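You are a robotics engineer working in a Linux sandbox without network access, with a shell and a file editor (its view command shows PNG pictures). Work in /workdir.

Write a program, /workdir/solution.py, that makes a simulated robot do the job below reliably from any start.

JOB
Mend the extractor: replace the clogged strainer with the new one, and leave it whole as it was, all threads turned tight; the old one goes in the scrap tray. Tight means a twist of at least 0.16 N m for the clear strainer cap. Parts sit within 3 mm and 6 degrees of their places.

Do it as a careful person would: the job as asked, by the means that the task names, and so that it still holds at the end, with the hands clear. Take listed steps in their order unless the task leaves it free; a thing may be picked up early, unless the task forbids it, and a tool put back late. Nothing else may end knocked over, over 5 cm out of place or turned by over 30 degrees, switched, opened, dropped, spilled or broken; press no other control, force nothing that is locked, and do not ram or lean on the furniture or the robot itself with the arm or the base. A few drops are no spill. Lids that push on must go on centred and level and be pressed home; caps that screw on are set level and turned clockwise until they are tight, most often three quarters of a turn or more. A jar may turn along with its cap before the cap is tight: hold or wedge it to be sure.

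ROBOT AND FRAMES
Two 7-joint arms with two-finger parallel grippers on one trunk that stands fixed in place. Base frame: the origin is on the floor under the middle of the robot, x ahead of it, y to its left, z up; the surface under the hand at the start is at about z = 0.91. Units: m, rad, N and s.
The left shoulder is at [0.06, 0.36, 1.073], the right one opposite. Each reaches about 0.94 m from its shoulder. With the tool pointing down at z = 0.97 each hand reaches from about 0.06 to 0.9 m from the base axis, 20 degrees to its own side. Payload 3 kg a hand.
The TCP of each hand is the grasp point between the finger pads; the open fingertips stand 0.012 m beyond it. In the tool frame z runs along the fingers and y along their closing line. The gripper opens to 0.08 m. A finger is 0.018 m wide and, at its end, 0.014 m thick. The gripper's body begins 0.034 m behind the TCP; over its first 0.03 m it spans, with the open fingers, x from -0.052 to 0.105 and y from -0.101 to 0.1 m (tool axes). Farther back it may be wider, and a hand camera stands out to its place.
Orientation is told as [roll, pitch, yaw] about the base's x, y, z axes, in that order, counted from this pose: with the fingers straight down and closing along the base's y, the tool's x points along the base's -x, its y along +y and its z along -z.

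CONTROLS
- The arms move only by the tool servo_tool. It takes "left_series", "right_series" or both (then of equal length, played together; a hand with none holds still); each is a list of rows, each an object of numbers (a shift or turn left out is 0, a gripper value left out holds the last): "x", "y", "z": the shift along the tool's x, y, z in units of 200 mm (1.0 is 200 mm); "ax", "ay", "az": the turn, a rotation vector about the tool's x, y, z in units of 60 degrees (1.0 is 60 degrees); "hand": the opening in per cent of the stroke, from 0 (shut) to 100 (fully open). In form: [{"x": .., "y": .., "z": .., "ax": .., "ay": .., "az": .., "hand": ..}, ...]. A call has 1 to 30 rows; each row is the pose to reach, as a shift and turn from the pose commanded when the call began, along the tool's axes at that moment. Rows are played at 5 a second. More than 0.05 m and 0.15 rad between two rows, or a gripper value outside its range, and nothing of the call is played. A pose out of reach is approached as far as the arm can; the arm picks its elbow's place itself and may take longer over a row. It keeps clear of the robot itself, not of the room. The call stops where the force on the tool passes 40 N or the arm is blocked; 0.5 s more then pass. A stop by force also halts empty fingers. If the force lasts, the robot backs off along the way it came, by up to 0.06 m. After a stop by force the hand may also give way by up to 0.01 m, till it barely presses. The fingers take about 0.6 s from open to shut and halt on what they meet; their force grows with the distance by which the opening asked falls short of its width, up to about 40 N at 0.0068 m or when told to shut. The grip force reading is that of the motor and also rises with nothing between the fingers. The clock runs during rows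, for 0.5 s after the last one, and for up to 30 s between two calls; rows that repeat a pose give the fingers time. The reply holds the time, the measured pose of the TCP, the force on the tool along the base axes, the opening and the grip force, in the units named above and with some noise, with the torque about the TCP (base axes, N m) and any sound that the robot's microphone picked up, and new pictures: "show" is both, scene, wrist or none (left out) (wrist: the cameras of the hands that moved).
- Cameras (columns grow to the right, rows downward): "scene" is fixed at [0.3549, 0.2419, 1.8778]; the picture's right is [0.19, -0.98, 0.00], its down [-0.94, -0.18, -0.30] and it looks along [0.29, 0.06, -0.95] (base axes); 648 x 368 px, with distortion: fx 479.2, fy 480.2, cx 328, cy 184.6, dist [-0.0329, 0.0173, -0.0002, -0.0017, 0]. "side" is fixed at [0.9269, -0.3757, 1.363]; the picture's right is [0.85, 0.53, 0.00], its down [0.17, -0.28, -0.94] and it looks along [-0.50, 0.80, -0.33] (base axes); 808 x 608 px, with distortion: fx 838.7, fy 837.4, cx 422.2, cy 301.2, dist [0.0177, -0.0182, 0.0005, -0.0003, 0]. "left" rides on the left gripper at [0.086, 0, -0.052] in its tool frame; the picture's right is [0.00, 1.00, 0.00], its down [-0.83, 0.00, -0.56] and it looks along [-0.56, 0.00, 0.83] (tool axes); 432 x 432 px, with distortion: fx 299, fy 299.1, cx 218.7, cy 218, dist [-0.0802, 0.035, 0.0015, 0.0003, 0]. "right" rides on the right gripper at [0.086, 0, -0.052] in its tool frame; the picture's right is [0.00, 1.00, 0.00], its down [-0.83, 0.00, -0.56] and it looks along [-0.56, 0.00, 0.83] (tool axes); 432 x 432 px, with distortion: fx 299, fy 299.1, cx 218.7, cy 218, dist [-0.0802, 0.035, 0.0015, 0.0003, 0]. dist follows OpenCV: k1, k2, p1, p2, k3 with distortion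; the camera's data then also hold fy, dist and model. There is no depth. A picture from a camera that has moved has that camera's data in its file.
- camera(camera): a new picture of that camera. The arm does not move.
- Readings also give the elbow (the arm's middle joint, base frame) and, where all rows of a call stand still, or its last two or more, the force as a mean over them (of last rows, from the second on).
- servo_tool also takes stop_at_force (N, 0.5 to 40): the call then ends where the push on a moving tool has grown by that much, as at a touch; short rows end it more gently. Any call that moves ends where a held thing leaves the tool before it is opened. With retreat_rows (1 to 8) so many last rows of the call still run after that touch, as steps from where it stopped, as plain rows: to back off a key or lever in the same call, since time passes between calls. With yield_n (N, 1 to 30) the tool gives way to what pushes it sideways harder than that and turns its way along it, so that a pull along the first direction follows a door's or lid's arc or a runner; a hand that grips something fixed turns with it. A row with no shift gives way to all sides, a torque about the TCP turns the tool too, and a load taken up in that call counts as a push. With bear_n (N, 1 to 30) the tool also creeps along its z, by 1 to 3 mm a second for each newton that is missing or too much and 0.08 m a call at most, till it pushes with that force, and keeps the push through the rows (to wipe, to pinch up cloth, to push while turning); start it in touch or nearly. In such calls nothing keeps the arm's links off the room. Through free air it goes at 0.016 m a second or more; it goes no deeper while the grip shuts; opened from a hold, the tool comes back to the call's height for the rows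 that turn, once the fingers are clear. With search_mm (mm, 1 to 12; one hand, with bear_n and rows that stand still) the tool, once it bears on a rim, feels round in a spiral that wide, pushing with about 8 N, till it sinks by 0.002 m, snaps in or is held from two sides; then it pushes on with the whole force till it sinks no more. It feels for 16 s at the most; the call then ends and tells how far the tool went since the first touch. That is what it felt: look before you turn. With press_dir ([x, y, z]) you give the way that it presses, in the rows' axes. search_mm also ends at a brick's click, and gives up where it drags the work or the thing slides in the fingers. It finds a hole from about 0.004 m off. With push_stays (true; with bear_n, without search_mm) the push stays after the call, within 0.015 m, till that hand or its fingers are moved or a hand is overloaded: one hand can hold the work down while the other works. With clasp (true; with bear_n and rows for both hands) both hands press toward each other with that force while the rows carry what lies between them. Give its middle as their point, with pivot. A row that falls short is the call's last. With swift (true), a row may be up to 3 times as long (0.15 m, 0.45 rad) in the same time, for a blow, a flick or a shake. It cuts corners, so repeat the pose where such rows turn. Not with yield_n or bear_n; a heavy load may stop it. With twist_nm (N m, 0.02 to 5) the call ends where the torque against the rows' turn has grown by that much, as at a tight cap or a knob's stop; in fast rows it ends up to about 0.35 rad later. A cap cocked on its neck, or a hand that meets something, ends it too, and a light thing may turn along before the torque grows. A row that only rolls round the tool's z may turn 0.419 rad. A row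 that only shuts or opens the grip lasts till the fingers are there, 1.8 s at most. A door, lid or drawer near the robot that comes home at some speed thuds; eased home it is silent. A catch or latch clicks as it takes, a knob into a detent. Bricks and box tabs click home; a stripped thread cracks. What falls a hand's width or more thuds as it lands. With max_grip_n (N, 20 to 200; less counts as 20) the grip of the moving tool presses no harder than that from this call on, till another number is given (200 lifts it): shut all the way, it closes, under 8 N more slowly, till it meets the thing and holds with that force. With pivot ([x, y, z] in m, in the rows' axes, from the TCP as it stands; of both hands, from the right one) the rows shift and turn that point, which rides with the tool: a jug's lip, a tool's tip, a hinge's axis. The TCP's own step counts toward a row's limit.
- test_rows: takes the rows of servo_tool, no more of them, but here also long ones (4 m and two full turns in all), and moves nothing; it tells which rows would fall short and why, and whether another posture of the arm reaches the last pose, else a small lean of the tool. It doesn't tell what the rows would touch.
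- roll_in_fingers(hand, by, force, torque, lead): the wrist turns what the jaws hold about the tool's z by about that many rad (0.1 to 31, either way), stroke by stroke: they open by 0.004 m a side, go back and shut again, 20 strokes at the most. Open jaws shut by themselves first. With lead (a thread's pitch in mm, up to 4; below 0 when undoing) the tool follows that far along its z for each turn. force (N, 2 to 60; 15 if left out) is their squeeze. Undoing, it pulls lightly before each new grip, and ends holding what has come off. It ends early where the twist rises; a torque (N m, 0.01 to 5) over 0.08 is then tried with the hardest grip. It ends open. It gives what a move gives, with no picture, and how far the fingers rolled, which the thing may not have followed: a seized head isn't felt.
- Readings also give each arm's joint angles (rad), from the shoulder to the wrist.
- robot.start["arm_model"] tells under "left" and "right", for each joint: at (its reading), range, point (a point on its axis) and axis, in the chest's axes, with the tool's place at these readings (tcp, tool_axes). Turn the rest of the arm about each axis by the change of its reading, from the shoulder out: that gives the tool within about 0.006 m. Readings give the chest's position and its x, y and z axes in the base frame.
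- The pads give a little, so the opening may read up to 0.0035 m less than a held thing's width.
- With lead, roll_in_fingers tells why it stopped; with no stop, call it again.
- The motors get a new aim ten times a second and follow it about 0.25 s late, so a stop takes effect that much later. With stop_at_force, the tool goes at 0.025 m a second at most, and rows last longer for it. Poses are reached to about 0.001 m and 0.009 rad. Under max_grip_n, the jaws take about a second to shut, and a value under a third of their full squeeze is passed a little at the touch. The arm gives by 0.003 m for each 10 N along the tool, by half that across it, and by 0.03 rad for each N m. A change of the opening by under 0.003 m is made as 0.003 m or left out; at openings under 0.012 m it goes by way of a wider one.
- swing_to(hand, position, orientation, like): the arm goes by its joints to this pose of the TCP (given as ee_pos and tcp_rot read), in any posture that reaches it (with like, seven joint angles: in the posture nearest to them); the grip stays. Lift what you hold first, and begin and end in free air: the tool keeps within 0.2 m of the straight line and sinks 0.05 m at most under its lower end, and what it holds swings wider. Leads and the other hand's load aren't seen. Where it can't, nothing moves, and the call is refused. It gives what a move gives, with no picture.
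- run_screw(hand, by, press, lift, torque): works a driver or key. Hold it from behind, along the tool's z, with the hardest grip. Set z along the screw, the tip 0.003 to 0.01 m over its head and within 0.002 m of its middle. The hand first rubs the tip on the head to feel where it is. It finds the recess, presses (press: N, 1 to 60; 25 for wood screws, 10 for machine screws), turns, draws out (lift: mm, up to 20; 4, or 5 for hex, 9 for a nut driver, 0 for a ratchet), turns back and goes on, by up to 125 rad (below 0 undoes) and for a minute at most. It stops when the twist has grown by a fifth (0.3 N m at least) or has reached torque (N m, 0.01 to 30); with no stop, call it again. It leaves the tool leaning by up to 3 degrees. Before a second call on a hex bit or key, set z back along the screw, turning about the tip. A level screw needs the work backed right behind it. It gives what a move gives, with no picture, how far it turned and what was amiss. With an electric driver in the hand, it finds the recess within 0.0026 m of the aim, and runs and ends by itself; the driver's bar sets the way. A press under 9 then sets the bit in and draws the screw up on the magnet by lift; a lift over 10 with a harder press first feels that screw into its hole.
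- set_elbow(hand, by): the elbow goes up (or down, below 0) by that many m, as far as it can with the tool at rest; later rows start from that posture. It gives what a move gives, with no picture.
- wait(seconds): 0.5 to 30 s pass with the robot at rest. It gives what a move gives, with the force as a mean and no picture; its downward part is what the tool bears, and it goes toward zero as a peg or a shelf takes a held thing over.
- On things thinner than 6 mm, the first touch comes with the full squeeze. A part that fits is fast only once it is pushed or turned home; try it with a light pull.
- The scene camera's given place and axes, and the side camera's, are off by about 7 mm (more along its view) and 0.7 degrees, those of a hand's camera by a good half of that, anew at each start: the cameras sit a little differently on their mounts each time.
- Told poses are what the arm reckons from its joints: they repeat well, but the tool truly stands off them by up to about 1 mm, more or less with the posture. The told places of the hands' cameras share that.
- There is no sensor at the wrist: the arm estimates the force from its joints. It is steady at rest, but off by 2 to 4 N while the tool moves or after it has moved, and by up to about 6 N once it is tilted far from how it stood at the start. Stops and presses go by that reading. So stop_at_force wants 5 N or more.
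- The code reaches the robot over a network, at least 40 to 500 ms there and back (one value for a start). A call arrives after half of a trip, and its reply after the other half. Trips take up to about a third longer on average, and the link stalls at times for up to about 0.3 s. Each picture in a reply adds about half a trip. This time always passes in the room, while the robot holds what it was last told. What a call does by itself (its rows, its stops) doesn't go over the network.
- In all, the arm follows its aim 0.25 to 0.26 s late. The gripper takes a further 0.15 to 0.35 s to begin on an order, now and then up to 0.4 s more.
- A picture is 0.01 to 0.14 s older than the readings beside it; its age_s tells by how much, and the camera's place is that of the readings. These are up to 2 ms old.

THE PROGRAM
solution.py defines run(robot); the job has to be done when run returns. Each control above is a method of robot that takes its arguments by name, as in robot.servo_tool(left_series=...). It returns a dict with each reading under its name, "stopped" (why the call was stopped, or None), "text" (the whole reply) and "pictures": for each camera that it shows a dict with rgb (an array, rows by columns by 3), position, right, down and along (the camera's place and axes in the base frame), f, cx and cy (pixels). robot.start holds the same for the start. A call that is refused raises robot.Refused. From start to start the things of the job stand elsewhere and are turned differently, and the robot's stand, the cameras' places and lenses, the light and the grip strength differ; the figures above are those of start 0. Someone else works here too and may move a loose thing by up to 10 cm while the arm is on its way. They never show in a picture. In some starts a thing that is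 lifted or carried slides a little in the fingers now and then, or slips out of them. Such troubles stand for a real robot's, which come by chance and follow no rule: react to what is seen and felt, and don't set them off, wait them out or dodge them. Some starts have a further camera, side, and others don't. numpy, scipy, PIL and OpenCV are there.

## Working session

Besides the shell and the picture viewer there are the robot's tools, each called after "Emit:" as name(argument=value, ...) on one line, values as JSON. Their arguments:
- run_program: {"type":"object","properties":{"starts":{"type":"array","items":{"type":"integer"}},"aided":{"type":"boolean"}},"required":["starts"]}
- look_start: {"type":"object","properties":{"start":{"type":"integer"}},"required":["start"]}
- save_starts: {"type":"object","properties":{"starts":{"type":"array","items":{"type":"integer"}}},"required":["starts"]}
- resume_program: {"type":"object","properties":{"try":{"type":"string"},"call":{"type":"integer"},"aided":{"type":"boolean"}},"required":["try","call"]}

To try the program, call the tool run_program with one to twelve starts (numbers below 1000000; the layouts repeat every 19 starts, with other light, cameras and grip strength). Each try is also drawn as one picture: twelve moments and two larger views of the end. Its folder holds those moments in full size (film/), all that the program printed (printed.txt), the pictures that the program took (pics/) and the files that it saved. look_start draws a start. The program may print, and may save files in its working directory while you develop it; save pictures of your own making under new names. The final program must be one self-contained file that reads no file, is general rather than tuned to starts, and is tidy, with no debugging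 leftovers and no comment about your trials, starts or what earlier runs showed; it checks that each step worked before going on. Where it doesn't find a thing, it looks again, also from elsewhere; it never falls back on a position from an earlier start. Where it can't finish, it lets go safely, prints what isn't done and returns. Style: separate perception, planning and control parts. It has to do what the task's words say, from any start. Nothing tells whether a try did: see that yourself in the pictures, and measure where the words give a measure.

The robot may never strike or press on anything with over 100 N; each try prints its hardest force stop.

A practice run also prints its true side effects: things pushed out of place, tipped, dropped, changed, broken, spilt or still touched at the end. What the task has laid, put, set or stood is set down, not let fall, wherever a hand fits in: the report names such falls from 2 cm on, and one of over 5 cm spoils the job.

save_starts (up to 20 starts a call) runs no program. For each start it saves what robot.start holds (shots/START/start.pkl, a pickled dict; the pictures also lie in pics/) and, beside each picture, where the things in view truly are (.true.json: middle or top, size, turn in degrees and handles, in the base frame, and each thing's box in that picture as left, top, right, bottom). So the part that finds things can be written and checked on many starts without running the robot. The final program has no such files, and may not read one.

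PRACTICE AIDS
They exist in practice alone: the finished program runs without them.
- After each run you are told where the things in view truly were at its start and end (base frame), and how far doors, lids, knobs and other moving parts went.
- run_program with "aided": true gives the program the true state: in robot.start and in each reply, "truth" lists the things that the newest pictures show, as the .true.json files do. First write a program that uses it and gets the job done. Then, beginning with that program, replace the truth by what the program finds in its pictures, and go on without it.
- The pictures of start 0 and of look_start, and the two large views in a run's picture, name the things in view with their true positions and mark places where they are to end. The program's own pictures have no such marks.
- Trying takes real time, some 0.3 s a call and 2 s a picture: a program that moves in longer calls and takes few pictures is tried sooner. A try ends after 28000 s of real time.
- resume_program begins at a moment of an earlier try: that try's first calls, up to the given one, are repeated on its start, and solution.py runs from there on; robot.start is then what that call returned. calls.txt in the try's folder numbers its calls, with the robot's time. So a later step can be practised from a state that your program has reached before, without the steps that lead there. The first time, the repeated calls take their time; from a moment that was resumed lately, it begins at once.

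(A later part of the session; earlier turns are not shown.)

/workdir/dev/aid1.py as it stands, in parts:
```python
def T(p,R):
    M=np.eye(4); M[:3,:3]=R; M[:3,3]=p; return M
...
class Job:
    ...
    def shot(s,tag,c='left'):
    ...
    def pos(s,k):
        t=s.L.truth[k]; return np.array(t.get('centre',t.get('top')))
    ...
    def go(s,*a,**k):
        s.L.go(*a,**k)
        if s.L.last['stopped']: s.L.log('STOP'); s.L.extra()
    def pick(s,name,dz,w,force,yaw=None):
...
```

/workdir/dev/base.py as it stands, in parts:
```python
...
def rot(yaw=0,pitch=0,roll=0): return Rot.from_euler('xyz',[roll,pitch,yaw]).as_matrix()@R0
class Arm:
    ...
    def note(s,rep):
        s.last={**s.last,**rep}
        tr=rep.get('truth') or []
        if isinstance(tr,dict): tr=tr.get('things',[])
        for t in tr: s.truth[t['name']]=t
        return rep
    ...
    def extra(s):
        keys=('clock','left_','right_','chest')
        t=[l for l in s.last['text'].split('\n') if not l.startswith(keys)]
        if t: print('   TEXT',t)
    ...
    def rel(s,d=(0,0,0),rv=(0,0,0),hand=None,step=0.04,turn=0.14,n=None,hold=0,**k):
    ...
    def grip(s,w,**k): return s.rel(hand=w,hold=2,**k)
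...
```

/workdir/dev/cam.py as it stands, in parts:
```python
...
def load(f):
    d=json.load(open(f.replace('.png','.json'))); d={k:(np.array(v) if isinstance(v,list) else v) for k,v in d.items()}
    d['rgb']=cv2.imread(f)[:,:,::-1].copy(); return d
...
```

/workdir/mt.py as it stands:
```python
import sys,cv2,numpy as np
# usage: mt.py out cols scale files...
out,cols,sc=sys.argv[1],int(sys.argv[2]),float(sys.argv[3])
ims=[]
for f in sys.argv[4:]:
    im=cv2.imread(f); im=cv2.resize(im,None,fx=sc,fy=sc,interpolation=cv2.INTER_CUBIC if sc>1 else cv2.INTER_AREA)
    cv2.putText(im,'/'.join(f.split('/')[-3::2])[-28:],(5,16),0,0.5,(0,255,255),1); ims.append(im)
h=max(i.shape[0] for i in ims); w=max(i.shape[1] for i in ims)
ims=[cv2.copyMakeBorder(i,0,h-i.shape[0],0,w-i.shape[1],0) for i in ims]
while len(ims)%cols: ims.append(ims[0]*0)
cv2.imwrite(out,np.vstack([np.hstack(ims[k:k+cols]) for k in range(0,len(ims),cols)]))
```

```bash
cd /workdir; cat > dev/troub.py <<'E'
import pickle,sys,glob,numpy as np
np.set_printoptions(precision=1,suppress=True)
for d in sys.argv[1:]:
    D=pickle.load(open(d+'/data.pkl','rb')); cur=None; out=[]
    for e in D:
        if e['w']<0.052 and e['tag'] in('gripped','lifted','carried','low','above','inserted','seated'):
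            near=min(('strainer','clogged strainer','clear strainer cap') if e['w']<.04 else ('clear strainer cap',),key=lambda k:np.linalg.norm(np.array(e['known'][k]['centre'])-e['p']) +(1 if (k=='clear strainer cap')!=(e['w']>.04) else 0))
            t=e['known'][near]; rel=1000*e['R'].T@(np.array(t['centre'])-e['p'])
            if e['tag']=='gripped': ref=rel
            elif np.abs(rel-ref).max()>2.2 or t['tilt']>2: out.append('%s/%s d%s tilt%s'%(near[:7],e['tag'],rel-ref,t['tilt']))
    print(d,out)
E
python3 dev/troub.py runs/009_start*; for s in 3 12 17 2; do echo == $s; grep -A30 "^started" runs/009_start$s/log.txt | grep -v "^end" | cut -c1-230; done
```

```text
runs/009_start10 []
runs/009_start11 []
runs/009_start12 []
runs/009_start17 ['clear s/lifted d[-2.9  0.4 -3.1] tilt1', 'clear s/carried d[-2.4  0.4 -2.9] tilt1', 'clear s/low d[-3.1  0.9 -2.9] tilt1']
runs/009_start2 []
runs/009_start3 ['clear s/lifted d[-0.2 -0.2  2.5] tilt0']
runs/009_start4 []
runs/009_start5 []
runs/009_start6 []
runs/009_start7 []
runs/009_start8 ['clear s/lifted d[ 3.7  0.1 -0.9] tilt5', 'clear s/carried d[3.1 0.1 0.1] tilt5', 'clear s/low d[ 3.3  0.4 -0.3] tilt5']
runs/009_start9 []
== 3
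started    t 185 w 0.0492 clear strainer cap [0.78, 0.392, 1.027] tilt 0 rel [-0.  0. 13.]
[0.  0.3 4.8]
do 0 1.0387 -1.204 [-3.   2.5  2. ] -0.06 False 9.0
do 1 1.0367 -1.199 [ 1.8 -2.1  2.3] -0.1 False -146.0
do 2 1.035 -1.201 [ 2.3 -1.1  0.2] -0.01 False 60.0
do 3 1.0328 -0.97 [-0.1  0.2  1.3] -0.23 True -80.0
[(0.11, -0.97, -81.0), (0.78, -0.974, -81.0)]
== 12
started    t 180 w 0.0490 clear strainer cap [0.43, 0.492, 1.027] tilt 0 rel [ 1.  0. 12.]
[-0.9 -2.1  3.7]
do 0 1.0374 -1.204 [-3.  -0.9 -0.4] -0.03 False -70.0
do 1 1.0359 -1.2 [ 2.2 -3.4  0.7] 0.07 False 135.0
do 2 1.0338 -1.206 [-3.1 -3.9  1.9] 0.01 False -19.0
do 3 1.0329 -0.136 [-0.5  1.1  0.7] -0.27 True -113.0
[(0.2, -0.138, -113.0), (0.24, -0.157, -114.0), (0.25, -0.174, -115.0), (0.23, -0.194, -116.0), (0.13, -0.218, -117.0), (0.14, -0.235, -118.0), (0.13, -0.255, -120.0), (0.16, -0.272, -121.0)]
do 4 1.0327 -0.335 [-5.   3.  -0.2] -0.18 True -120.0
[(0.22, -0.337, -121.0), (0.24, -0.361, -122.0), (0.23, -0.379, -123.0), (0.2, -0.398, -124.0), (0.7, -0.4, -124.0)]
== 17
started    t 189 w 0.0491 clear strainer cap [0.73, 0.392, 1.027] tilt 0 rel [ 1.  0. 12.]
[ 0.4 -2.1  4.2]
do 0 1.038 -1.201 [ 2.2 -6.2 -2. ] 0.03 False 83.0
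do 1 1.0371 -1.201 [ 4.5 -9.3  1. ] 0.12 False -71.0
do 2 1.0361 -1.206 [-2.5 -6.8  0.2] 0.05 False 134.0
do 3 1.0355 -0.262 [ 1.5 -1.7 -0.1] -0.22 True 33.0
[(0.25, -0.263, 33.0), (0.3, -0.281, 32.0), (0.42, -0.301, 31.0), (0.46, -0.318, 31.0), (0.36, -0.342, 31.0), (0.43, -0.356, 31.0), (0.78, -0.371, 31.0)]
== 2
started    t 196 w 0.0493 clear strainer cap [0.63, 0.392, 1.027] tilt 0 rel [-0.  0. 14.]
[-1.5  2.9  6.7]
do 0 1.0393 -1.197 [-2.5 -0.4 -0.8] -0.14 False 11.0
do 1 1.0376 -1.202 [-2.3 -1.9  0.1] -0.11 False -144.0
do 2 1.0361 -1.202 [ 1.9 -2.9 -1.3] -0.04 False 62.0
do 3 1.0348 -0.283 [-3.3 -1.2  0.4] -0.12 True -40.0
[(0.43, -0.286, -41.0), (0.68, -0.286, -41.0)]
```

Emit:
run_program(starts=[13,14,15,16,18,19,121,1002,2503,40004], aided=true)

```text
start 13: the program ran to its end; ended at 102 s after 67 calls; force stops 0; side effects: none; picture: runs/010_start13/film.png
truly, at the start (base frame, m): strainer middle [0.606, 0.339, 0.938], turned 9.0 degrees; clear strainer cap middle [0.73, 0.392, 1.02], turned -90.0 degrees; clogged strainer middle [0.73, 0.392, 1.013], turned -90.0 degrees; scrap top [0.745, 0.255, 0.914], turned -90.0 degrees
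truly, at the end (base frame, m): strainer middle [0.606, 0.339, 0.938], turned 9.0 degrees; clear strainer cap middle [0.735, 0.399, 1.029], turned -34.0 degrees; clogged strainer middle [0.731, 0.394, 1.014], turned -90.0 degrees; scrap top [0.745, 0.255, 0.914], turned -90.0 degrees; extractor middle [0.73, 0.435, 0.964], turned -90.0 degrees; scrap tray middle [0.745, 0.255, 0.922], turned -90.0 degrees; kitchen scale tare button middle [1.014, 0.365, 0.929], slid to -0.0 (shut 0.0, open 0.002); medium measuring cylinder middle [1.05, 0.18, 1.01], turned -90.0 degrees; top wide drawer middle [0.772, 0.225, 0.752], slid to 0.0 (shut 0.0, open 0.42); kitchen scale middle [1.1, 0.42, 0.919], turned -90.0 degrees
truly, parts that move: kitchen scale tare button slides from 0 (shut) to 2 (open) mm: -0 at the start, -0 to -0 on the way, -0 at the end; top wide drawer slides from 0 (shut) to 420 (open) mm: 0 at the start, 0 to 0 on the way, 0 at the end

start 14: the program ran to its end; ended at 291 s after 195 calls; force stops 0; side effects: none; picture: runs/010_start14/film.png
truly, at the start (base frame, m): strainer middle [0.599, 0.389, 0.938], turned 163.0 degrees; clear strainer cap middle [0.73, 0.392, 1.02], turned -90.0 degrees; clogged strainer middle [0.73, 0.392, 1.013], turned -90.0 degrees; scrap top [0.676, 0.235, 0.914], turned 107.0 degrees; scrap tray middle [0.676, 0.235, 0.922], turned 107.0 degrees
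truly, at the end (base frame, m): strainer middle [0.73, 0.391, 1.013], turned 174.0 degrees; clear strainer cap middle [0.729, 0.391, 1.02], turned -40.0 degrees; clogged strainer middle [0.677, 0.234, 0.942], turned -67.0 degrees; scrap top [0.676, 0.235, 0.914], turned 107.0 degrees; extractor middle [0.729, 0.434, 0.964], turned -91.0 degrees; scrap tray middle [0.676, 0.235, 0.922], turned 107.0 degrees; kitchen scale tare button middle [1.014, 0.365, 0.929], slid to -0.0 (shut 0.0, open 0.002); medium measuring cylinder middle [1.05, 0.18, 1.01], turned -90.0 degrees; top wide drawer middle [0.772, 0.225, 0.752], slid to 0.0 (shut 0.0, open 0.42); kitchen scale middle [1.1, 0.42, 0.919], turned -90.0 degrees
truly, parts that move: kitchen scale tare button slides from 0 (shut) to 2 (open) mm: -0 at the start, -0 to -0 on the way, -0 at the end; top wide drawer slides from 0 (shut) to 420 (open) mm: 0 at the start, 0 to 0 on the way, 0 at the end; middle wide drawer slides from 0 (shut) to 420 (open) mm: 0 at the start, 0 to 0 on the way, 0 at the end

start 15: the program ran to its end; ended at 275 s after 175 calls; force stops 0; side effects: none; picture: runs/010_start15/film.png
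truly, at the start (base frame, m): strainer middle [0.615, 0.214, 0.938], turned 26.0 degrees; clear strainer cap middle [0.63, 0.392, 1.02], turned -90.0 degrees; clogged strainer middle [0.63, 0.392, 1.013], turned -90.0 degrees; scrap top [0.506, 0.198, 0.914], turned 84.0 degrees; scrap tray middle [0.506, 0.198, 0.922], turned 84.0 degrees
truly, at the end (base frame, m): strainer middle [0.63, 0.393, 1.013], turned 24.0 degrees; clear strainer cap middle [0.629, 0.392, 1.02], turned -39.0 degrees; clogged strainer middle [0.507, 0.198, 0.942], turned -90.0 degrees; scrap top [0.506, 0.198, 0.914], turned 84.0 degrees; extractor middle [0.629, 0.435, 0.964], turned -91.0 degrees; scrap tray middle [0.506, 0.198, 0.922], turned 84.0 degrees; kitchen scale tare button middle [0.914, 0.365, 0.929], slid to -0.0 (shut 0.0, open 0.002); medium measuring cylinder middle [0.95, 0.18, 1.01], turned -90.0 degrees; top wide drawer middle [0.671, 0.225, 0.752], slid to 0.0 (shut 0.0, open 0.42); kitchen scale middle [1.0, 0.42, 0.919], turned -90.0 degrees
truly, parts that move: kitchen scale tare button slides from 0 (shut) to 2 (open) mm: -0 at the start, -0 to -0 on the way, -0 at the end; top wide drawer slides from 0 (shut) to 420 (open) mm: 0 at the start, 0 to 0 on the way, 0 at the end; middle wide drawer slides from 0 (shut) to 420 (open) mm: 0 at the start, 0 to 0 on the way, 0 at the end

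start 16: the program ran to its end; ended at 254 s after 173 calls; force stops 0; side effects: none; picture: runs/010_start16/film.png
truly, at the start (base frame, m): strainer middle [0.611, 0.323, 0.938], turned 108.0 degrees; clear strainer cap middle [0.73, 0.392, 1.02], turned -90.0 degrees; clogged strainer middle [0.73, 0.392, 1.013], turned -90.0 degrees; scrap top [0.716, 0.255, 0.914], turned 116.0 degrees; scrap tray middle [0.716, 0.255, 0.922], turned 116.0 degrees
truly, at the end (base frame, m): strainer middle [0.729, 0.392, 1.013], turned 86.0 degrees; clear strainer cap middle [0.729, 0.392, 1.02], turned -89.0 degrees; clogged strainer middle [0.716, 0.256, 0.942], turned -44.0 degrees; scrap top [0.716, 0.255, 0.914], turned 116.0 degrees; extractor middle [0.73, 0.435, 0.964], turned -90.0 degrees; scrap tray middle [0.716, 0.255, 0.922], turned 116.0 degrees; kitchen scale tare button middle [1.014, 0.365, 0.929], slid to -0.0 (shut 0.0, open 0.002); medium measuring cylinder middle [1.05, 0.18, 1.01], turned -90.0 degrees; top wide drawer middle [0.772, 0.225, 0.752], slid to 0.0 (shut 0.0, open 0.42); kitchen scale middle [1.1, 0.42, 0.919], turned -90.0 degrees
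truly, parts that move: kitchen scale tare button slides from 0 (shut) to 2 (open) mm: -0 at the start, -0 to -0 on the way, -0 at the end; top wide drawer slides from 0 (shut) to 420 (open) mm: 0 at the start, 0 to 0 on the way, 0 at the end; middle wide drawer slides from 0 (shut) to 420 (open) mm: 0 at the start, 0 to 0 on the way, 0 at the end

start 18: the program ran to its end; ended at 247 s after 172 calls; force stops 0; side effects: none; picture: runs/010_start18/film.png
truly, at the start (base frame, m): strainer middle [0.693, 0.141, 0.938], turned 97.0 degrees; clear strainer cap middle [0.73, 0.392, 1.02], turned -90.0 degrees; clogged strainer middle [0.73, 0.392, 1.013], turned -90.0 degrees; scrap top [0.699, 0.247, 0.914], turned -155.0 degrees; scrap tray middle [0.699, 0.247, 0.922], turned -155.0 degrees; extractor middle [0.73, 0.435, 0.964], turned -90.0 degrees
truly, at the end (base frame, m): strainer middle [0.729, 0.393, 1.013], turned 96.0 degrees; clear strainer cap middle [0.729, 0.392, 1.02], turned -38.0 degrees; clogged strainer middle [0.7, 0.247, 0.942], turned -55.0 degrees; scrap top [0.699, 0.247, 0.914], turned -155.0 degrees; extractor middle [0.73, 0.435, 0.964], turned -91.0 degrees; scrap tray middle [0.699, 0.247, 0.922], turned -155.0 degrees; kitchen scale tare button middle [1.014, 0.365, 0.929], slid to -0.0 (shut 0.0, open 0.002); medium measuring cylinder middle [1.05, 0.18, 1.01], turned -90.0 degrees; top wide drawer middle [0.772, 0.225, 0.752], slid to 0.0 (shut 0.0, open 0.42); kitchen scale middle [1.1, 0.42, 0.919], turned -90.0 degrees
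truly, parts that move: kitchen scale tare button slides from 0 (shut) to 2 (open) mm: -0 at the start, -0 to -0 on the way, -0 at the end; top wide drawer slides from 0 (shut) to 420 (open) mm: 0 at the start, 0 to 0 on the way, 0 at the end; middle wide drawer slides from 0 (shut) to 420 (open) mm: 0 at the start, 0 to 0 on the way, 0 at the end

start 19: the program ran to its end; ended at 252 s after 172 calls; force stops 0; side effects: none; picture: runs/010_start19/film.png
truly, at the start (base frame, m): strainer middle [0.685, 0.184, 0.938], turned 168.0 degrees; clear strainer cap middle [0.68, 0.442, 1.02], turned -90.0 degrees; clogged strainer middle [0.68, 0.442, 1.013], turned -90.0 degrees; scrap top [0.607, 0.327, 0.914], turned 162.0 degrees; dirty beaker middle [0.83, -0.04, 0.946], turned -30.0 degrees; scrap tray middle [0.607, 0.327, 0.922], turned 162.0 degrees; extractor middle [0.68, 0.485, 0.964], turned -90.0 degrees
truly, at the end (base frame, m): strainer middle [0.68, 0.442, 1.013], turned 168.0 degrees; clear strainer cap middle [0.679, 0.442, 1.02], turned -40.0 degrees; clogged strainer middle [0.607, 0.326, 0.942], turned -67.0 degrees; scrap top [0.607, 0.327, 0.914], turned 162.0 degrees; extractor middle [0.68, 0.485, 0.964], turned -91.0 degrees; scrap tray middle [0.607, 0.327, 0.922], turned 162.0 degrees; kitchen scale tare button middle [0.964, 0.415, 0.929], slid to -0.0 (shut 0.0, open 0.002); medium measuring cylinder middle [1.0, 0.23, 1.01], turned -90.0 degrees; top wide drawer middle [0.722, 0.275, 0.752], slid to 0.0 (shut 0.0, open 0.42); kitchen scale middle [1.05, 0.47, 0.919], turned -90.0 degrees
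truly, parts that move: kitchen scale tare button slides from 0 (shut) to 2 (open) mm: -0 at the start, -0 to -0 on the way, -0 at the end; top wide drawer slides from 0 (shut) to 420 (open) mm: 0 at the start, 0 to 0 on the way, 0 at the end; middle wide drawer slides from 0 (shut) to 420 (open) mm: 0 at the start, 0 to 0 on the way, 0 at the end

start 121: the program ran to its end; ended at 313 s after 180 calls; force stops 0; side effects: none; picture: runs/010_start121/film.png
truly, at the start (base frame, m): strainer middle [0.524, 0.306, 0.938], turned -30.0 degrees; clear strainer cap middle [0.63, 0.392, 1.02], turned -90.0 degrees; clogged strainer middle [0.63, 0.392, 1.013], turned -90.0 degrees; scrap top [0.645, 0.255, 0.914], turned -90.0 degrees; dirty beaker middle [0.78, -0.09, 0.946], turned -30.0 degrees; scrap tray middle [0.645, 0.255, 0.922], turned -90.0 degrees; extractor middle [0.63, 0.435, 0.964], turned -90.0 degrees
truly, at the end (base frame, m): strainer middle [0.63, 0.392, 1.013], turned -24.0 degrees; clear strainer cap middle [0.629, 0.392, 1.02], turned -102.0 degrees; clogged strainer middle [0.645, 0.255, 0.942], turned -38.0 degrees; scrap top [0.645, 0.255, 0.914], turned -90.0 degrees; extractor middle [0.63, 0.435, 0.964], turned -90.0 degrees; scrap tray middle [0.645, 0.255, 0.922], turned -90.0 degrees; kitchen scale tare button middle [0.914, 0.365, 0.929], slid to -0.0 (shut 0.0, open 0.002); medium measuring cylinder middle [0.95, 0.18, 1.01], turned -90.0 degrees; top wide drawer middle [0.671, 0.225, 0.752], slid to 0.0 (shut 0.0, open 0.42); kitchen scale middle [1.0, 0.42, 0.919], turned -90.0 degrees
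truly, parts that move: kitchen scale tare button slides from 0 (shut) to 2 (open) mm: -0 at the start, -0 to -0 on the way, -0 at the end; top wide drawer slides from 0 (shut) to 420 (open) mm: 0 at the start, 0 to 0 on the way, 0 at the end

start 1002: the program ran to its end; ended at 255 s after 176 calls; force stops 0; side effects: none; picture: runs/010_start1002/film.png
truly, at the start (base frame, m): strainer middle [0.599, 0.389, 0.938], turned 163.0 degrees; clear strainer cap middle [0.73, 0.392, 1.02], turned -90.0 degrees; clogged strainer middle [0.73, 0.392, 1.013], turned -90.0 degrees; scrap top [0.676, 0.235, 0.914], turned 107.0 degrees
truly, at the end (base frame, m): strainer middle [0.731, 0.393, 1.013], turned 175.0 degrees; clear strainer cap middle [0.73, 0.392, 1.02], turned -81.0 degrees; clogged strainer middle [0.676, 0.235, 0.942], turned -67.0 degrees; scrap top [0.676, 0.235, 0.914], turned 107.0 degrees; extractor middle [0.73, 0.435, 0.964], turned -90.0 degrees; scrap tray middle [0.676, 0.235, 0.922], turned 107.0 degrees; kitchen scale tare button middle [1.014, 0.365, 0.929], slid to -0.0 (shut 0.0, open 0.002); medium measuring cylinder middle [1.05, 0.18, 1.01], turned -90.0 degrees; top wide drawer middle [0.771, 0.225, 0.752], slid to 0.0 (shut 0.0, open 0.42); kitchen scale middle [1.1, 0.42, 0.919], turned -90.0 degrees
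truly, parts that move: kitchen scale tare button slides from 0 (shut) to 2 (open) mm: -0 at the start, -0 to -0 on the way, -0 at the end; top wide drawer slides from 0 (shut) to 420 (open) mm: 0 at the start, 0 to 0 on the way, 0 at the end; middle wide drawer slides from 0 (shut) to 420 (open) mm: 0 at the start, 0 to 0 on the way, 0 at the end

start 2503: the program ran to its end; ended at 302 s after 173 calls; force stops 0; side effects: none; picture: runs/010_start2503/film.png
truly, at the start (base frame, m): strainer middle [0.599, 0.389, 0.938], turned 163.0 degrees; clear strainer cap middle [0.73, 0.392, 1.02], turned -90.0 degrees; clogged strainer middle [0.73, 0.392, 1.013], turned -90.0 degrees; scrap top [0.676, 0.235, 0.914], turned 107.0 degrees; scrap tray middle [0.676, 0.235, 0.922], turned 107.0 degrees
truly, at the end (base frame, m): strainer middle [0.73, 0.391, 1.013], turned 174.0 degrees; clear strainer cap middle [0.729, 0.392, 1.02], turned -39.0 degrees; clogged strainer middle [0.677, 0.235, 0.942], turned -67.0 degrees; scrap top [0.676, 0.235, 0.914], turned 107.0 degrees; extractor middle [0.729, 0.435, 0.964], turned -91.0 degrees; scrap tray middle [0.676, 0.235, 0.922], turned 107.0 degrees; kitchen scale tare button middle [1.014, 0.365, 0.929], slid to -0.0 (shut 0.0, open 0.002); medium measuring cylinder middle [1.05, 0.18, 1.01], turned -90.0 degrees; top wide drawer middle [0.771, 0.225, 0.752], slid to 0.0 (shut 0.0, open 0.42); kitchen scale middle [1.1, 0.42, 0.919], turned -90.0 degrees
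truly, parts that move: kitchen scale tare button slides from 0 (shut) to 2 (open) mm: -0 at the start, -0 to -0 on the way, -0 at the end; top wide drawer slides from 0 (shut) to 420 (open) mm: 0 at the start, 0 to 0 on the way, 0 at the end; middle wide drawer slides from 0 (shut) to 420 (open) mm: 0 at the start, 0 to 0 on the way, 0 at the end

start 40004: the program ran to its end; ended at 273 s after 173 calls; force stops 0; side effects: none; picture: runs/010_start40004/film.png
truly, at the start (base frame, m): strainer middle [0.563, 0.304, 0.938], turned -124.0 degrees; clear strainer cap middle [0.68, 0.442, 1.02], turned -90.0 degrees; clogged strainer middle [0.68, 0.442, 1.013], turned -90.0 degrees; scrap top [0.661, 0.31, 0.914], turned -105.0 degrees; extractor middle [0.68, 0.485, 0.964], turned -90.0 degrees; scrap tray middle [0.661, 0.31, 0.922], turned -105.0 degrees
truly, at the end (base frame, m): strainer middle [0.68, 0.443, 1.013], turned -124.0 degrees; clear strainer cap middle [0.68, 0.442, 1.02], turned -40.0 degrees; clogged strainer middle [0.661, 0.31, 0.942], turned -44.0 degrees; scrap top [0.661, 0.31, 0.914], turned -105.0 degrees; extractor middle [0.68, 0.485, 0.964], turned -90.0 degrees; scrap tray middle [0.661, 0.31, 0.922], turned -105.0 degrees; kitchen scale tare button middle [0.964, 0.415, 0.929], slid to -0.0 (shut 0.0, open 0.002); medium measuring cylinder middle [1.0, 0.23, 1.01], turned -90.0 degrees; top wide drawer middle [0.722, 0.275, 0.752], slid to 0.0 (shut 0.0, open 0.42); kitchen scale middle [1.05, 0.47, 0.919], turned -90.0 degrees
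truly, parts that move: kitchen scale tare button slides from 0 (shut) to 2 (open) mm: -0 at the start, -0 to -0 on the way, -0 at the end; top wide drawer slides from 0 (shut) to 420 (open) mm: 0 at the start, 0 to 0 on the way, 0 at the end; middle wide drawer slides from 0 (shut) to 420 (open) mm: 0 at the start, 0 to 0 on the way, 0 at the end
```

```bash
cd /workdir; python3 dev/troub.py runs/010_start* | grep -v "\[\]"; tail -14 runs/010_start13/log.txt | cut -c1-260; python3 mt.py v/a.png 3 0.9 $(ls runs/010_start13/pics/*left.png | tail -3)
```

```text
runs/010_start13 ['clear s/lifted d[-6.4 -3.9 59.6] tilt19', 'clogged/carried d[-5.5 -3.9 74.8] tilt7']
gripped    t 33 w 0.0492 
undo 0 F [-0.2 -1.2 -0.7] rise 0.0 [ 0.  -1.4 -6.8]
undo 1 F [-0.4 -3.4  0. ] rise 0.0 [ 0.5 -3.5 -5.1]
undo 2 F [ 1.5 -2.5  0.9] rise 0.0 [ 2.4 -2.5 -4.2]
undo 3 F [0.8 0.7 0.5] rise 0.0001 [ 0.9  0.3 -6.8]
undo 4 F [-0.2  0.2 -0.1] rise 0.0026 [ 0.   0.6 -0.2]
lifted     t 100 w 0.0498 clogged strainer [0.731, 0.394, 1.014] tilt 7 rel [-1.  0. 86.]; clear strainer cap [0.735, 0.399, 1.029] tilt 19 rel [-7. -4. 71.]
STOP t 100.3 p [0.7266 0.3889 1.1003] rot [-0.002  0.003  1.466] F [-1.1  0.8  0.4] T [-0.12 -0.07  0.04] w 0.0 g 16.1 stop stopped in row 1 (left hand): the held thing left the tool; the commanded pose is now the measured one
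   TEXT ["left joints allow a turn about the tool's z of: [5.236, -0.698]", 'stopped in row 1 (left hand): the held thing left the tool; the commanded pose is now the measured one']
carried    t 100 w 0.0000 
   TEXT ['taken']
lost       t 102 w 0.0798 
lost       t 102 w 0.0798 
ABORT lost
```

View /workdir/v/a.png

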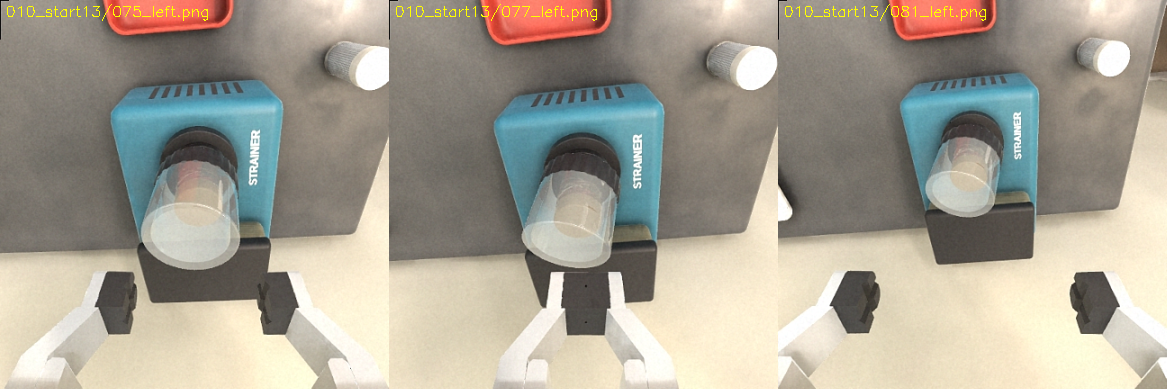

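```bash
cd /workdir; mkdir -p src; cat > src/p1_view.py <<'E'
class View:
    """A picture with its camera model. `mount_error` corrects the told place of the camera."""

    def __init__(self, picture, mount_error=None):
        self.rgb = np.ascontiguousarray(picture["rgb"])
        self.focal = np.array([picture["f"], picture.get("fy", picture["f"])])
        self.middle = np.array([picture["cx"], picture["cy"]])
        self.dist = np.array(picture.get("dist", np.zeros(5)), float)
        axes = np.array([picture["right"], picture["down"], picture["along"]]).T
        self.told_axes = Rotation.from_matrix(axes).as_matrix()
        self.told_position = np.array(picture["position"], float)
        self.correct(np.zeros(6) if mount_error is None else mount_error)

    def correct(self, mount_error):
        self.position = self.told_position + self.told_axes @ mount_error[:3]
        self.axes = self.told_axes @ Rotation.from_rotvec(mount_error[3:]).as_matrix()

    def project(self, points):
        """Pixels of points; those behind the camera land far outside the picture."""
        local = (points - self.position) @ self.axes
        depth = np.maximum(local[..., 2], 1e-3)
        x, y = np.clip(local[..., 0] / depth, -2, 2), np.clip(local[..., 1] / depth, -2, 2)
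        x = np.where(local[..., 2] > 1e-3, x, 2)
        k1, k2, p1, p2, k3 = self.dist
        r2 = x * x + y * y
        radial = 1 + r2 * (k1 + r2 * (k2 + r2 * k3))
        u = x * radial + 2 * p1 * x * y + p2 * (r2 + 2 * x * x)
        v = y * radial + p1 * (r2 + 2 * y * y) + 2 * p2 * x * y
        return np.stack([u, v], -1) * self.focal + self.middle

    def rays(self, pixels):
        matrix = np.array([[self.focal[0], 0, self.middle[0]], [0, self.focal[1], self.middle[1]], [0, 0, 1]])
        flat = cv2.undistortPoints(np.array(pixels, float).reshape(-1, 1, 2), matrix, self.dist)[:, 0]
        return unit(np.c_[flat, np.ones(len(flat))] @ self.axes.T)

    def on_level(self, pixels, height):
        """Where the pixels' rays meet the level plane at that height."""
        rays = self.rays(pixels)
        return self.position + rays * ((height - self.position[2]) / np.minimum(rays[:, 2], -1e-3))[:, None]

    def inside(self, pixels, margin=2):
        rows, columns = self.rgb.shape[:2]
        return ((pixels >= margin) & (pixels <= np.array([columns, rows]) - 1 - margin)).all(-1)


def sample(image, pixels):
    """Bilinear values of an image at an array of pixels."""
    flat = pixels.reshape(-1, 2).astype(np.float32)
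    padded = np.zeros((-(-len(flat) // 1024) * 1024, 2), np.float32)
    padded[:len(flat)] = flat
    values = cv2.remap(image, padded.reshape(-1, 1024, 2), None, cv2.INTER_LINEAR, borderMode=cv2.BORDER_REPLICATE)
    return values.reshape(len(padded), -1)[:len(flat)].reshape(pixels.shape[:-1] + image.shape[2:])
E
cat > dev/common.py <<'E'
import pickle,glob,sys,time
import numpy as np, cv2
from scipy.spatial.transform import Rotation
from scipy.optimize import least_squares
from scipy import ndimage
np.set_printoptions(precision=2,suppress=True,linewidth=200)
def unit(v): return v/np.maximum(np.linalg.norm(v,axis=-1,keepdims=True),1e-12)
RUNS=sorted(glob.glob('/workdir/runs/009_start*')+glob.glob('/workdir/runs/010_start*')+['/workdir/runs/008_start1'],key=lambda s:int(s.split('start')[1]))
def data(r): return pickle.load(open(r+'/data.pkl','rb'))
exec(open('/workdir/src/p1_view.py').read())
E
cat > dev/cal1.py <<'E'
from common import *
def plan(v,c,z,half,res):
    g=np.arange(-half,half,res); P=np.stack(np.meshgrid(c[0]+g,c[1]+g,[z]),-1)[:,:,0]
    px=v.project(P); return sample(v.rgb,px),px,v.inside(px)
def tracks(views,c):
    sift=cv2.SIFT_create(contrastThreshold=0.015); F=[]
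    for v in views:
        im,px,ins=plan(v,c,0.985,0.2,0.0006)
        ok=(ins&((px[...,1]<280))).astype(np.uint8); ok=cv2.erode(ok,np.ones((15,15)))
        k,d=sift.detectAndCompute(cv2.cvtColor(im,cv2.COLOR_RGB2GRAY),ok)
        keep=[i for i,q in enumerate(k) if q.size<14]
        uv=np.array([k[i].pt for i in keep])-0.25
        P=np.c_[c[0]-.2+uv[:,0]*.0006,c[1]-.2+uv[:,1]*.0006,np.full(len(uv),.985)]
        F.append((v.project(P),d[keep],np.array([k[i].angle for i in keep])))
    M=[]
    for i in range(len(views)):
        for j in range(i):
            for m in cv2.BFMatcher().knnMatch(F[i][1],F[j][1],k=2):
                if m[0].distance<.75*m[1].distance and abs((F[i][2][m[0].queryIdx]-F[j][2][m[0].trainIdx]+180)%360-180)<20:
                    M.append((i,j,*F[i][0][m[0].queryIdx],*F[j][0][m[0].trainIdx]))
    return np.unique(np.array(M),axis=0)
def solve(views,M):
    I,J=M[:,0].astype(int),M[:,1].astype(int)
    for v in views: v.correct(np.zeros(6))
    la=np.array([views[i].rays(m[2:4])[0]@views[i].axes for i,m in zip(I,M)]); lb=np.array([views[j].rays(m[4:6])[0]@views[j].axes for j,m in zip(J,M)])
    def geo(x):
        for v in views: v.correct(x)
        A=np.array([v.axes for v in views]); P=np.array([v.position for v in views])
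        a=np.einsum('nij,nj->ni',A[I],la); b=np.einsum('nij,nj->ni',A[J],lb); d=P[J]-P[I]
        n=np.cross(a,b); nn=(n*n).sum(1); s=(np.cross(d,b)*n).sum(1)/nn; t=(np.cross(d,a)*n).sum(1)/nn
        return (d*n).sum(1)/np.sqrt(nn)/np.hypot(s,t)*300,P[I]+a*s[:,None]
    x=np.zeros(6)
    for sc in (4,1,.4):
        x=least_squares(lambda x:np.r_[geo(x)[0],x/np.array([.004]*3+[.008]*3)*.3],x,loss='cauchy',f_scale=sc,x_scale=[.004]*3+[.008]*3).x
    return x,geo(x)
if __name__=='__main__':
  out={}
  for r in RUNS:
    D=data(r); c=np.array(D[0]['known']['clear strainer cap']['centre'])
    V=[View(e['pic']) for e in D if e['tag'] in('calib',)]+[View(D[10]['pic'])]
    t=time.time(); M=tracks(V,c); x,(res,P)=solve(V,M); g=np.abs(res)<1
    deck=g&(np.abs(P[:,2]-.985)<.006)&(np.abs(P[:,0]-c[0]+.045)<.01)
    xa,_=solve(V,M[::2]); xb,_=solve(V,M[1::2]); out[r]=x
    print(r[-10:],len(M),g.sum(),deck.sum(),'rms %.2f'%res[g].std(),x[:3]*1e3,np.degrees(x[3:]),'deck %.4f'%np.median(P[deck,2]),'split',(xa-xb)[:3]*1e3,'%.1fs'%(time.time()-t))
  pickle.dump(out,open('cal1.pkl','wb'))
E
cd dev; python3 cal1.py
```

```text
008_start1 589 534 509 rms 0.27 [ 2.03 -4.15  5.66] [-0.74 -0.33  0.09] deck 0.9845 split [-0.06 -0.12 -0.11] 1.5s
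009_start2 883 789 757 rms 0.23 [ 1.7  -4.11  8.  ] [-0.5  -0.31  0.11] deck 0.9849 split [ 0.01 -0.04 -0.25] 1.5s
009_start3 905 787 721 rms 0.24 [-0.22  2.83  1.81] [-0.14  0.57 -0.18] deck 0.9860 split [ 0.03 -0.    0.55] 1.5s
009_start4 845 755 702 rms 0.23 [-1.62  3.81 -1.65] [-0.27  0.22 -0.22] deck 0.9840 split [-0.2  -0.15 -0.08] 1.5s
009_start5 499 404 347 rms 0.30 [-1.97  1.52 -7.7 ] [-0.15 -0.55  0.29] deck 0.9849 split [-0.22 -0.42  0.04] 1.6s
009_start6 940 854 761 rms 0.24 [1.24 3.05 0.1 ] [ 0.4   0.43 -0.07] deck 0.9850 split [-0.01  0.15 -0.31] 1.6s
009_start7 885 775 738 rms 0.22 [ 2.43 -2.33  0.49] [ 0.1   0.01 -0.07] deck 0.9846 split [-0.08 -0.09 -0.19] 1.9s
009_start8 813 724 691 rms 0.24 [-1.08 -0.96 15.49] [-0.27  0.06  0.07] deck 0.9854 split [ 0.2  -0.16  0.19] 1.8s
009_start9 906 771 732 rms 0.23 [-3.84 -0.04  6.9 ] [-0.29 -0.13  0.15] deck 0.9855 split [ 0.17 -0.2  -0.23] 1.9s
09_start10 772 660 587 rms 0.28 [-0.29  3.21  1.57] [ 0.23  0.37 -0.58] deck 0.9859 split [-0.09 -0.09 -0.66] 2.2s
09_start11 911 796 742 rms 0.29 [-2.19 -0.47 -0.16] [-0.1   0.53 -1.04] deck 0.9842 split [ 0.21 -0.08  0.06] 2.0s
09_start12 707 618 570 rms 0.39 [-0.84 -2.17 -3.1 ] [-0.49  0.35 -0.59] deck 0.9842 split [-0.27 -0.49 -0.85] 2.6s
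10_start13 642 520 456 rms 0.29 [ 0.97 -0.14 -7.16] [-0.43 -0.33  0.64] deck 0.9851 split [ 0.09 -0.19 -0.82] 2.0s
10_start14 939 821 713 rms 0.20 [-3.38  4.09  4.86] [ 0.11  0.06 -0.32] deck 0.9865 split [-0.05 -0.08 -0.21] 1.6s
10_start15 560 492 453 rms 0.25 [ 0.69  2.59 -2.28] [-0.05 -0.29 -0.08] deck 0.9859 split [0.28 0.03 0.39] 1.4s
10_start16 891 799 759 rms 0.22 [-1.77  0.76 -1.47] [-0.13  0.44 -0.02] deck 0.9860 split [0.07 0.02 0.39] 1.5s
09_start17 807 711 632 rms 0.30 [-5.    2.61  3.3 ] [ 0.34  0.59 -0.  ] deck 0.9859 split [ 0.06  0.41 -0.12] 1.5s
10_start18 850 732 655 rms 0.20 [ 2.47 -2.17  0.43] [-0.15 -0.26  0.19] deck 0.9849 split [ 0.07 -0.09 -0.02] 1.6s
10_start19 910 784 718 rms 0.22 [ 1.62 -0.48  6.14] [-0.21  0.01  0.4 ] deck 0.9856 split [0.08 0.06 0.07] 1.7s
0_start121 878 729 670 rms 0.22 [-2.07  0.77  4.19] [ 0.05 -0.   -0.02] deck 0.9844 split [-0.26 -0.04 -0.24] 2.3s
_start1002 572 484 432 rms 0.28 [ 0.59  3.03 -4.7 ] [ 0.06  0.3  -0.35] deck 0.9848 split [ 0.27  0.33 -0.11] 2.7s
_start2503 788 684 611 rms 0.23 [-3.33  3.85 -0.36] [0.17 0.   0.14] deck 0.9841 split [ 0.03  0.11 -0.71] 2.2s
start40004 1023 892 850 rms 0.22 [-0.16  3.24  4.66] [-0.38  0.26  0.04] deck 0.9861 split [-0.36 -0.3  -0.05] 2.7s
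```

```bash
cd /workdir/dev; cat > crops.py <<'E'
from common import *
cal=pickle.load(open('cal1.pkl','rb'))
rows=[]
for r in [RUNS[i] for i in (0,2,4,7,11,20)]:
    D=data(r); row=[]
    def crop(e,name,S=110):
        v=View(e['pic'],cal[r]); u=v.project(np.array(e['known'][name]['centre']))
        return cv2.resize(cv2.getRectSubPix(v.rgb,(2*S,2*S),(float(u[0]),float(min(u[1],431-S)))),(250,250),interpolation=cv2.INTER_CUBIC)
    by=lambda t:[e for e in D if e['tag']==t]
    C='clear strainer cap'
    row=[crop(by('near')[0],'strainer',70),crop(by('near')[1],C,80),crop(by('carried')[0],C),crop(by('above')[1],C),crop(by('carried')[1],'clogged strainer',100),crop(by('carried')[2],'strainer',100),crop(by('left')[1],'clogged strainer',70)]
    rows.append(np.hstack(row))
cv2.imwrite('../v/a.png',np.vstack(rows)[:,:,::-1])
E
python3 crops.py
```

```text
(no output)
```

View /workdir/v/a.png

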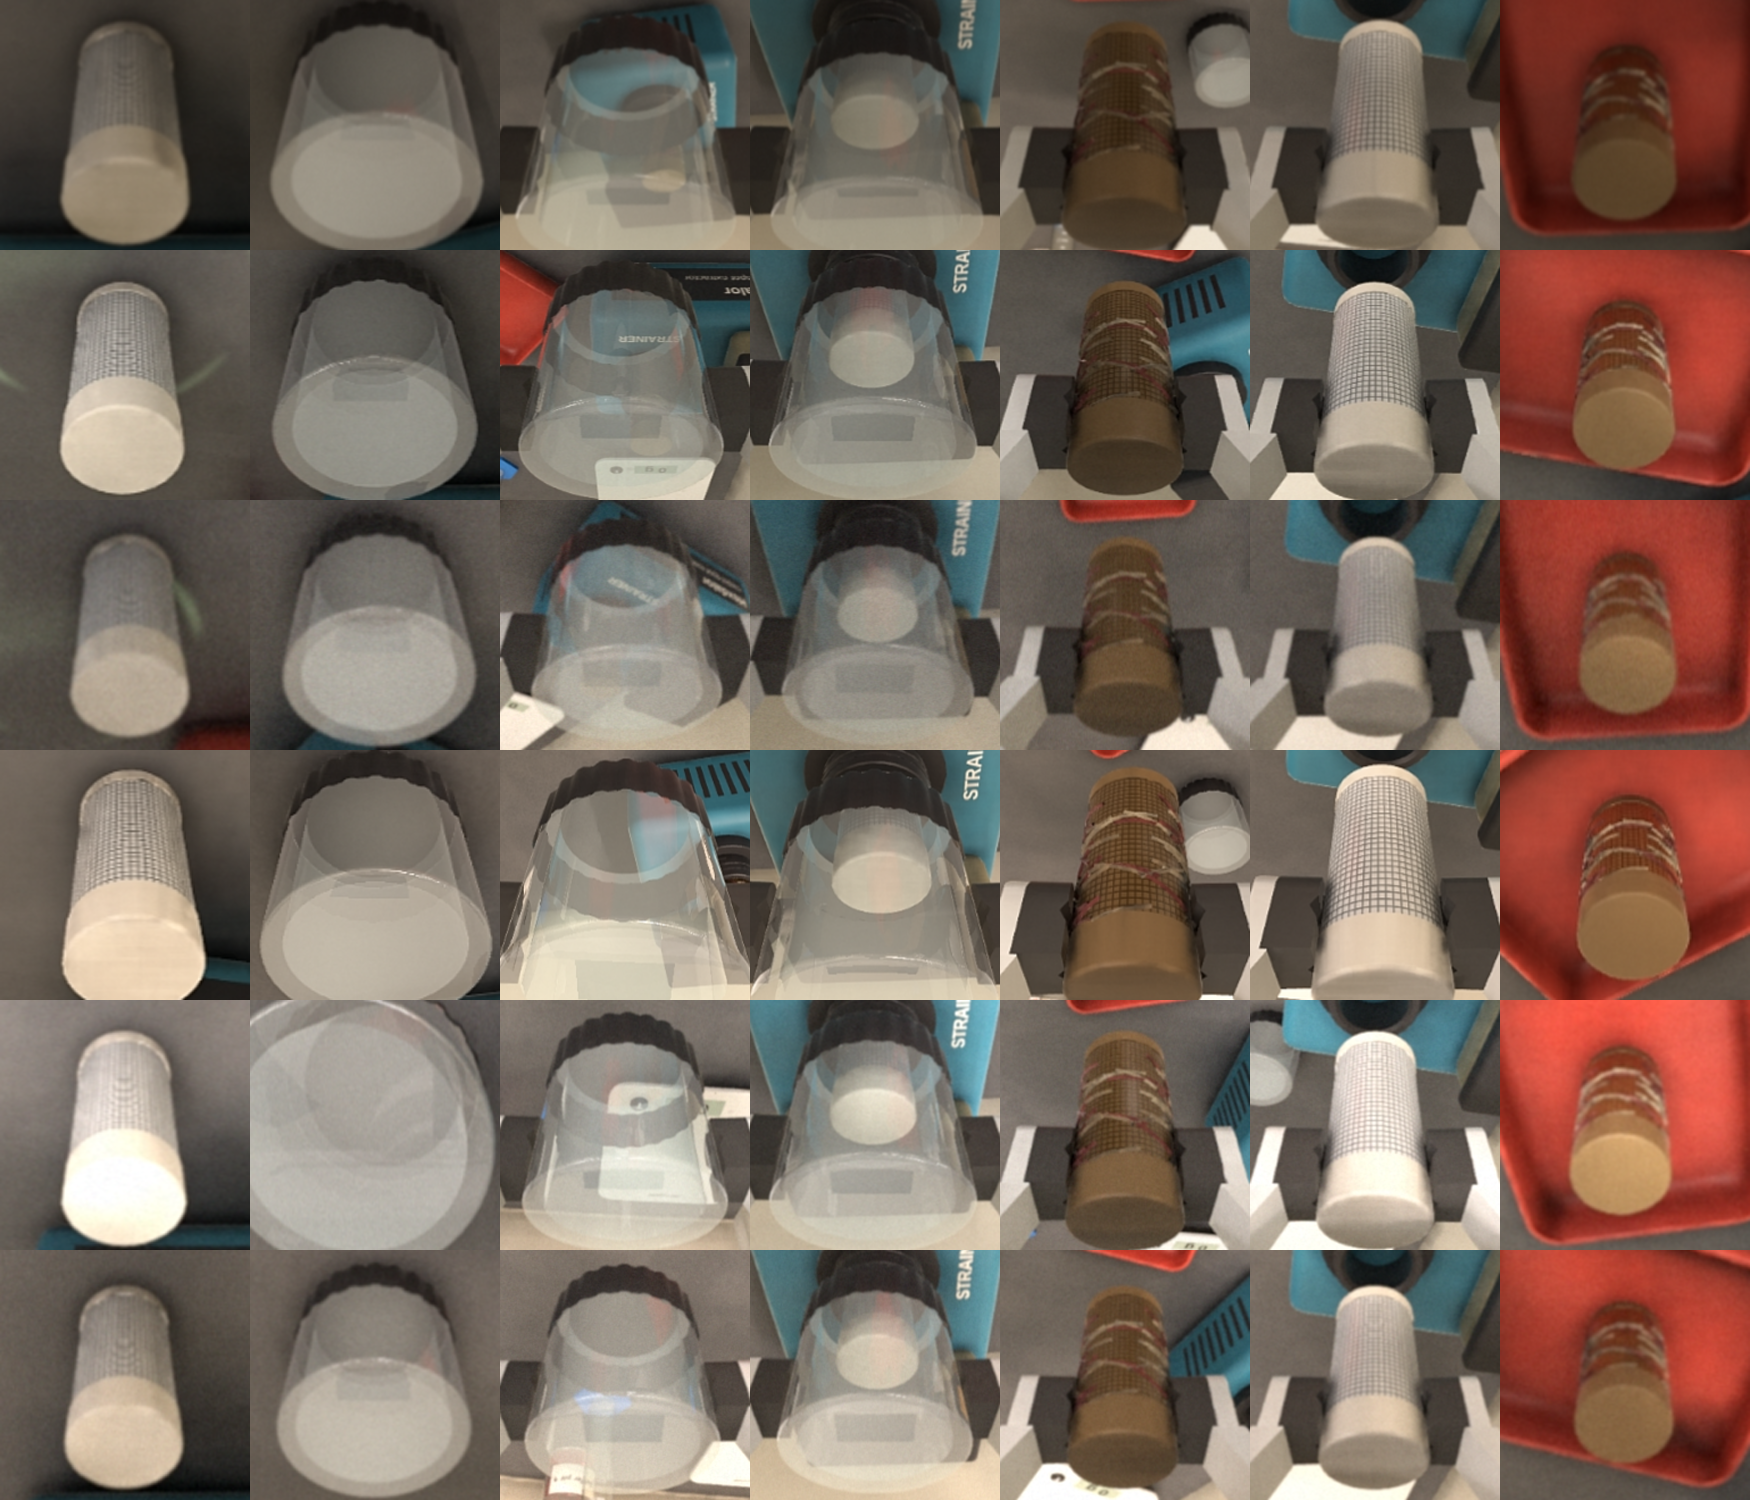

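```bash
cd /workdir; cat > dev/drop1.py <<'E'
class Drop(Job):
    def look(s,name):
        s.go([s.c[0]-.13,s.c[1]-.14,1.27],rot(0,0.3),fix=0,hand=.08); s.shot('over')
        s.go([s.c[0]-.03,s.c[1]-.16,1.2],rot(0,0.45),fix=0); s.shot('over')
        p=s.pos(name); print(name,s.L.truth[name])
        if p[2]<.85: return
        for y in (0,1.3):
            s.go([p[0],min(p[1],s.c[1]+.02),max(1.1,p[2]+.09)],rot(y),fix=0,hold=1); s.shot('at:'+name)
    def main(s):
        L=s.L; Rr=Arm(s.r,'right'); CAP='clear strainer cap'
        rng=np.random.default_rng(int(L.p[0]*1e4))
        Rr.go([0.38,-0.25,1.25],fix=0); L.note(Rr.last); s.shot('scene','scene')
        print(s.r.test_rows(left_series=[dict(x=-1.0),dict(x=-4.0)]))
        print({k:v for k,v in s.r.test_rows(left_series=[dict(az=-1.0),dict(az=-2.9)]).items()})
        print({k:v for k,v in s.r.test_rows(left_series=[dict(x=-0.3,ay=0.5)]).items()})
        s.c0=s.pos(CAP)*[1,1,0]; s.c=s.c0; c=s.c
        s.go([s.c[0]-.13,s.c[1]-.14,1.27],rot(0,0.3),fix=0); s.shot('over')
        for d,yaw,pit,ro in (([0,0,1.13],-1.3,0,0),([-.01,-0.01,1.10],-0.6,0,0),([-.03,-.05,1.16],0,-0.15,0.3),([0.02,0,1.12],0,0.35,0),([0,-.01,1.15],0.9,0,0),([0,0,1.13],1.84,0,0),([0,0,1.085],1.3,0,0)):
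            s.go(s.c+d,rot(yaw,pit,ro),fix=0,hold=1); s.shot('calib')
        s.pick(CAP,0.012,0.075,200,yaw=-1.2)
        for k in range(8):
            L.rel([0,0,-2.7/6.283*.004],[0,0,-2.7],turn=0.14); z=L.p[2]
            L.rel([0,0,-.003],hold=1)
            if L.p[2]-z>0.0022: break
            L.rel([0,0,.003]); L.grip(.066); s.go([*c[:2],z],rot(-1.2)); L.grip(0)
        for name,dz in ((CAP,0),('clogged strainer',.018),('strainer',.018)):
            if name!=CAP:
                if name=='clogged strainer' and np.linalg.norm((s.pos(CAP)-c)[:2])<.07: continue
                if s.L.truth[name]['tilt']>8: continue
                s.pick(name,dz,.055,25)
            s.go([*L.p[:2],1.10],step=.015,fix=0)
            q=c+[rng.uniform(-.06,.08),rng.uniform(-.2,-.03),rng.uniform(1.09,1.1)]
            s.go(q,rot(rng.uniform(-1,1),rng.choice([0,.3,.7])),fix=0); s.shot('carried'); L.grip(.08); L.extra(); L.note(s.r.wait(seconds=1.5)); L.extra()
            s.look(name)
        s.shot('end','scene')
def run(robot):
    import sys; sys.stdout=open('log.txt','w')
    j=Drop(robot)
    try: j.main()
    except RuntimeError as e: print('ABORT',e)
    finally: sys.stdout.flush(); pickle.dump(j.data,open('data.pkl','wb'))
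E
cat dev/base.py dev/aid1.py dev/drop1.py > solution.py
```

```text
(no output)
```

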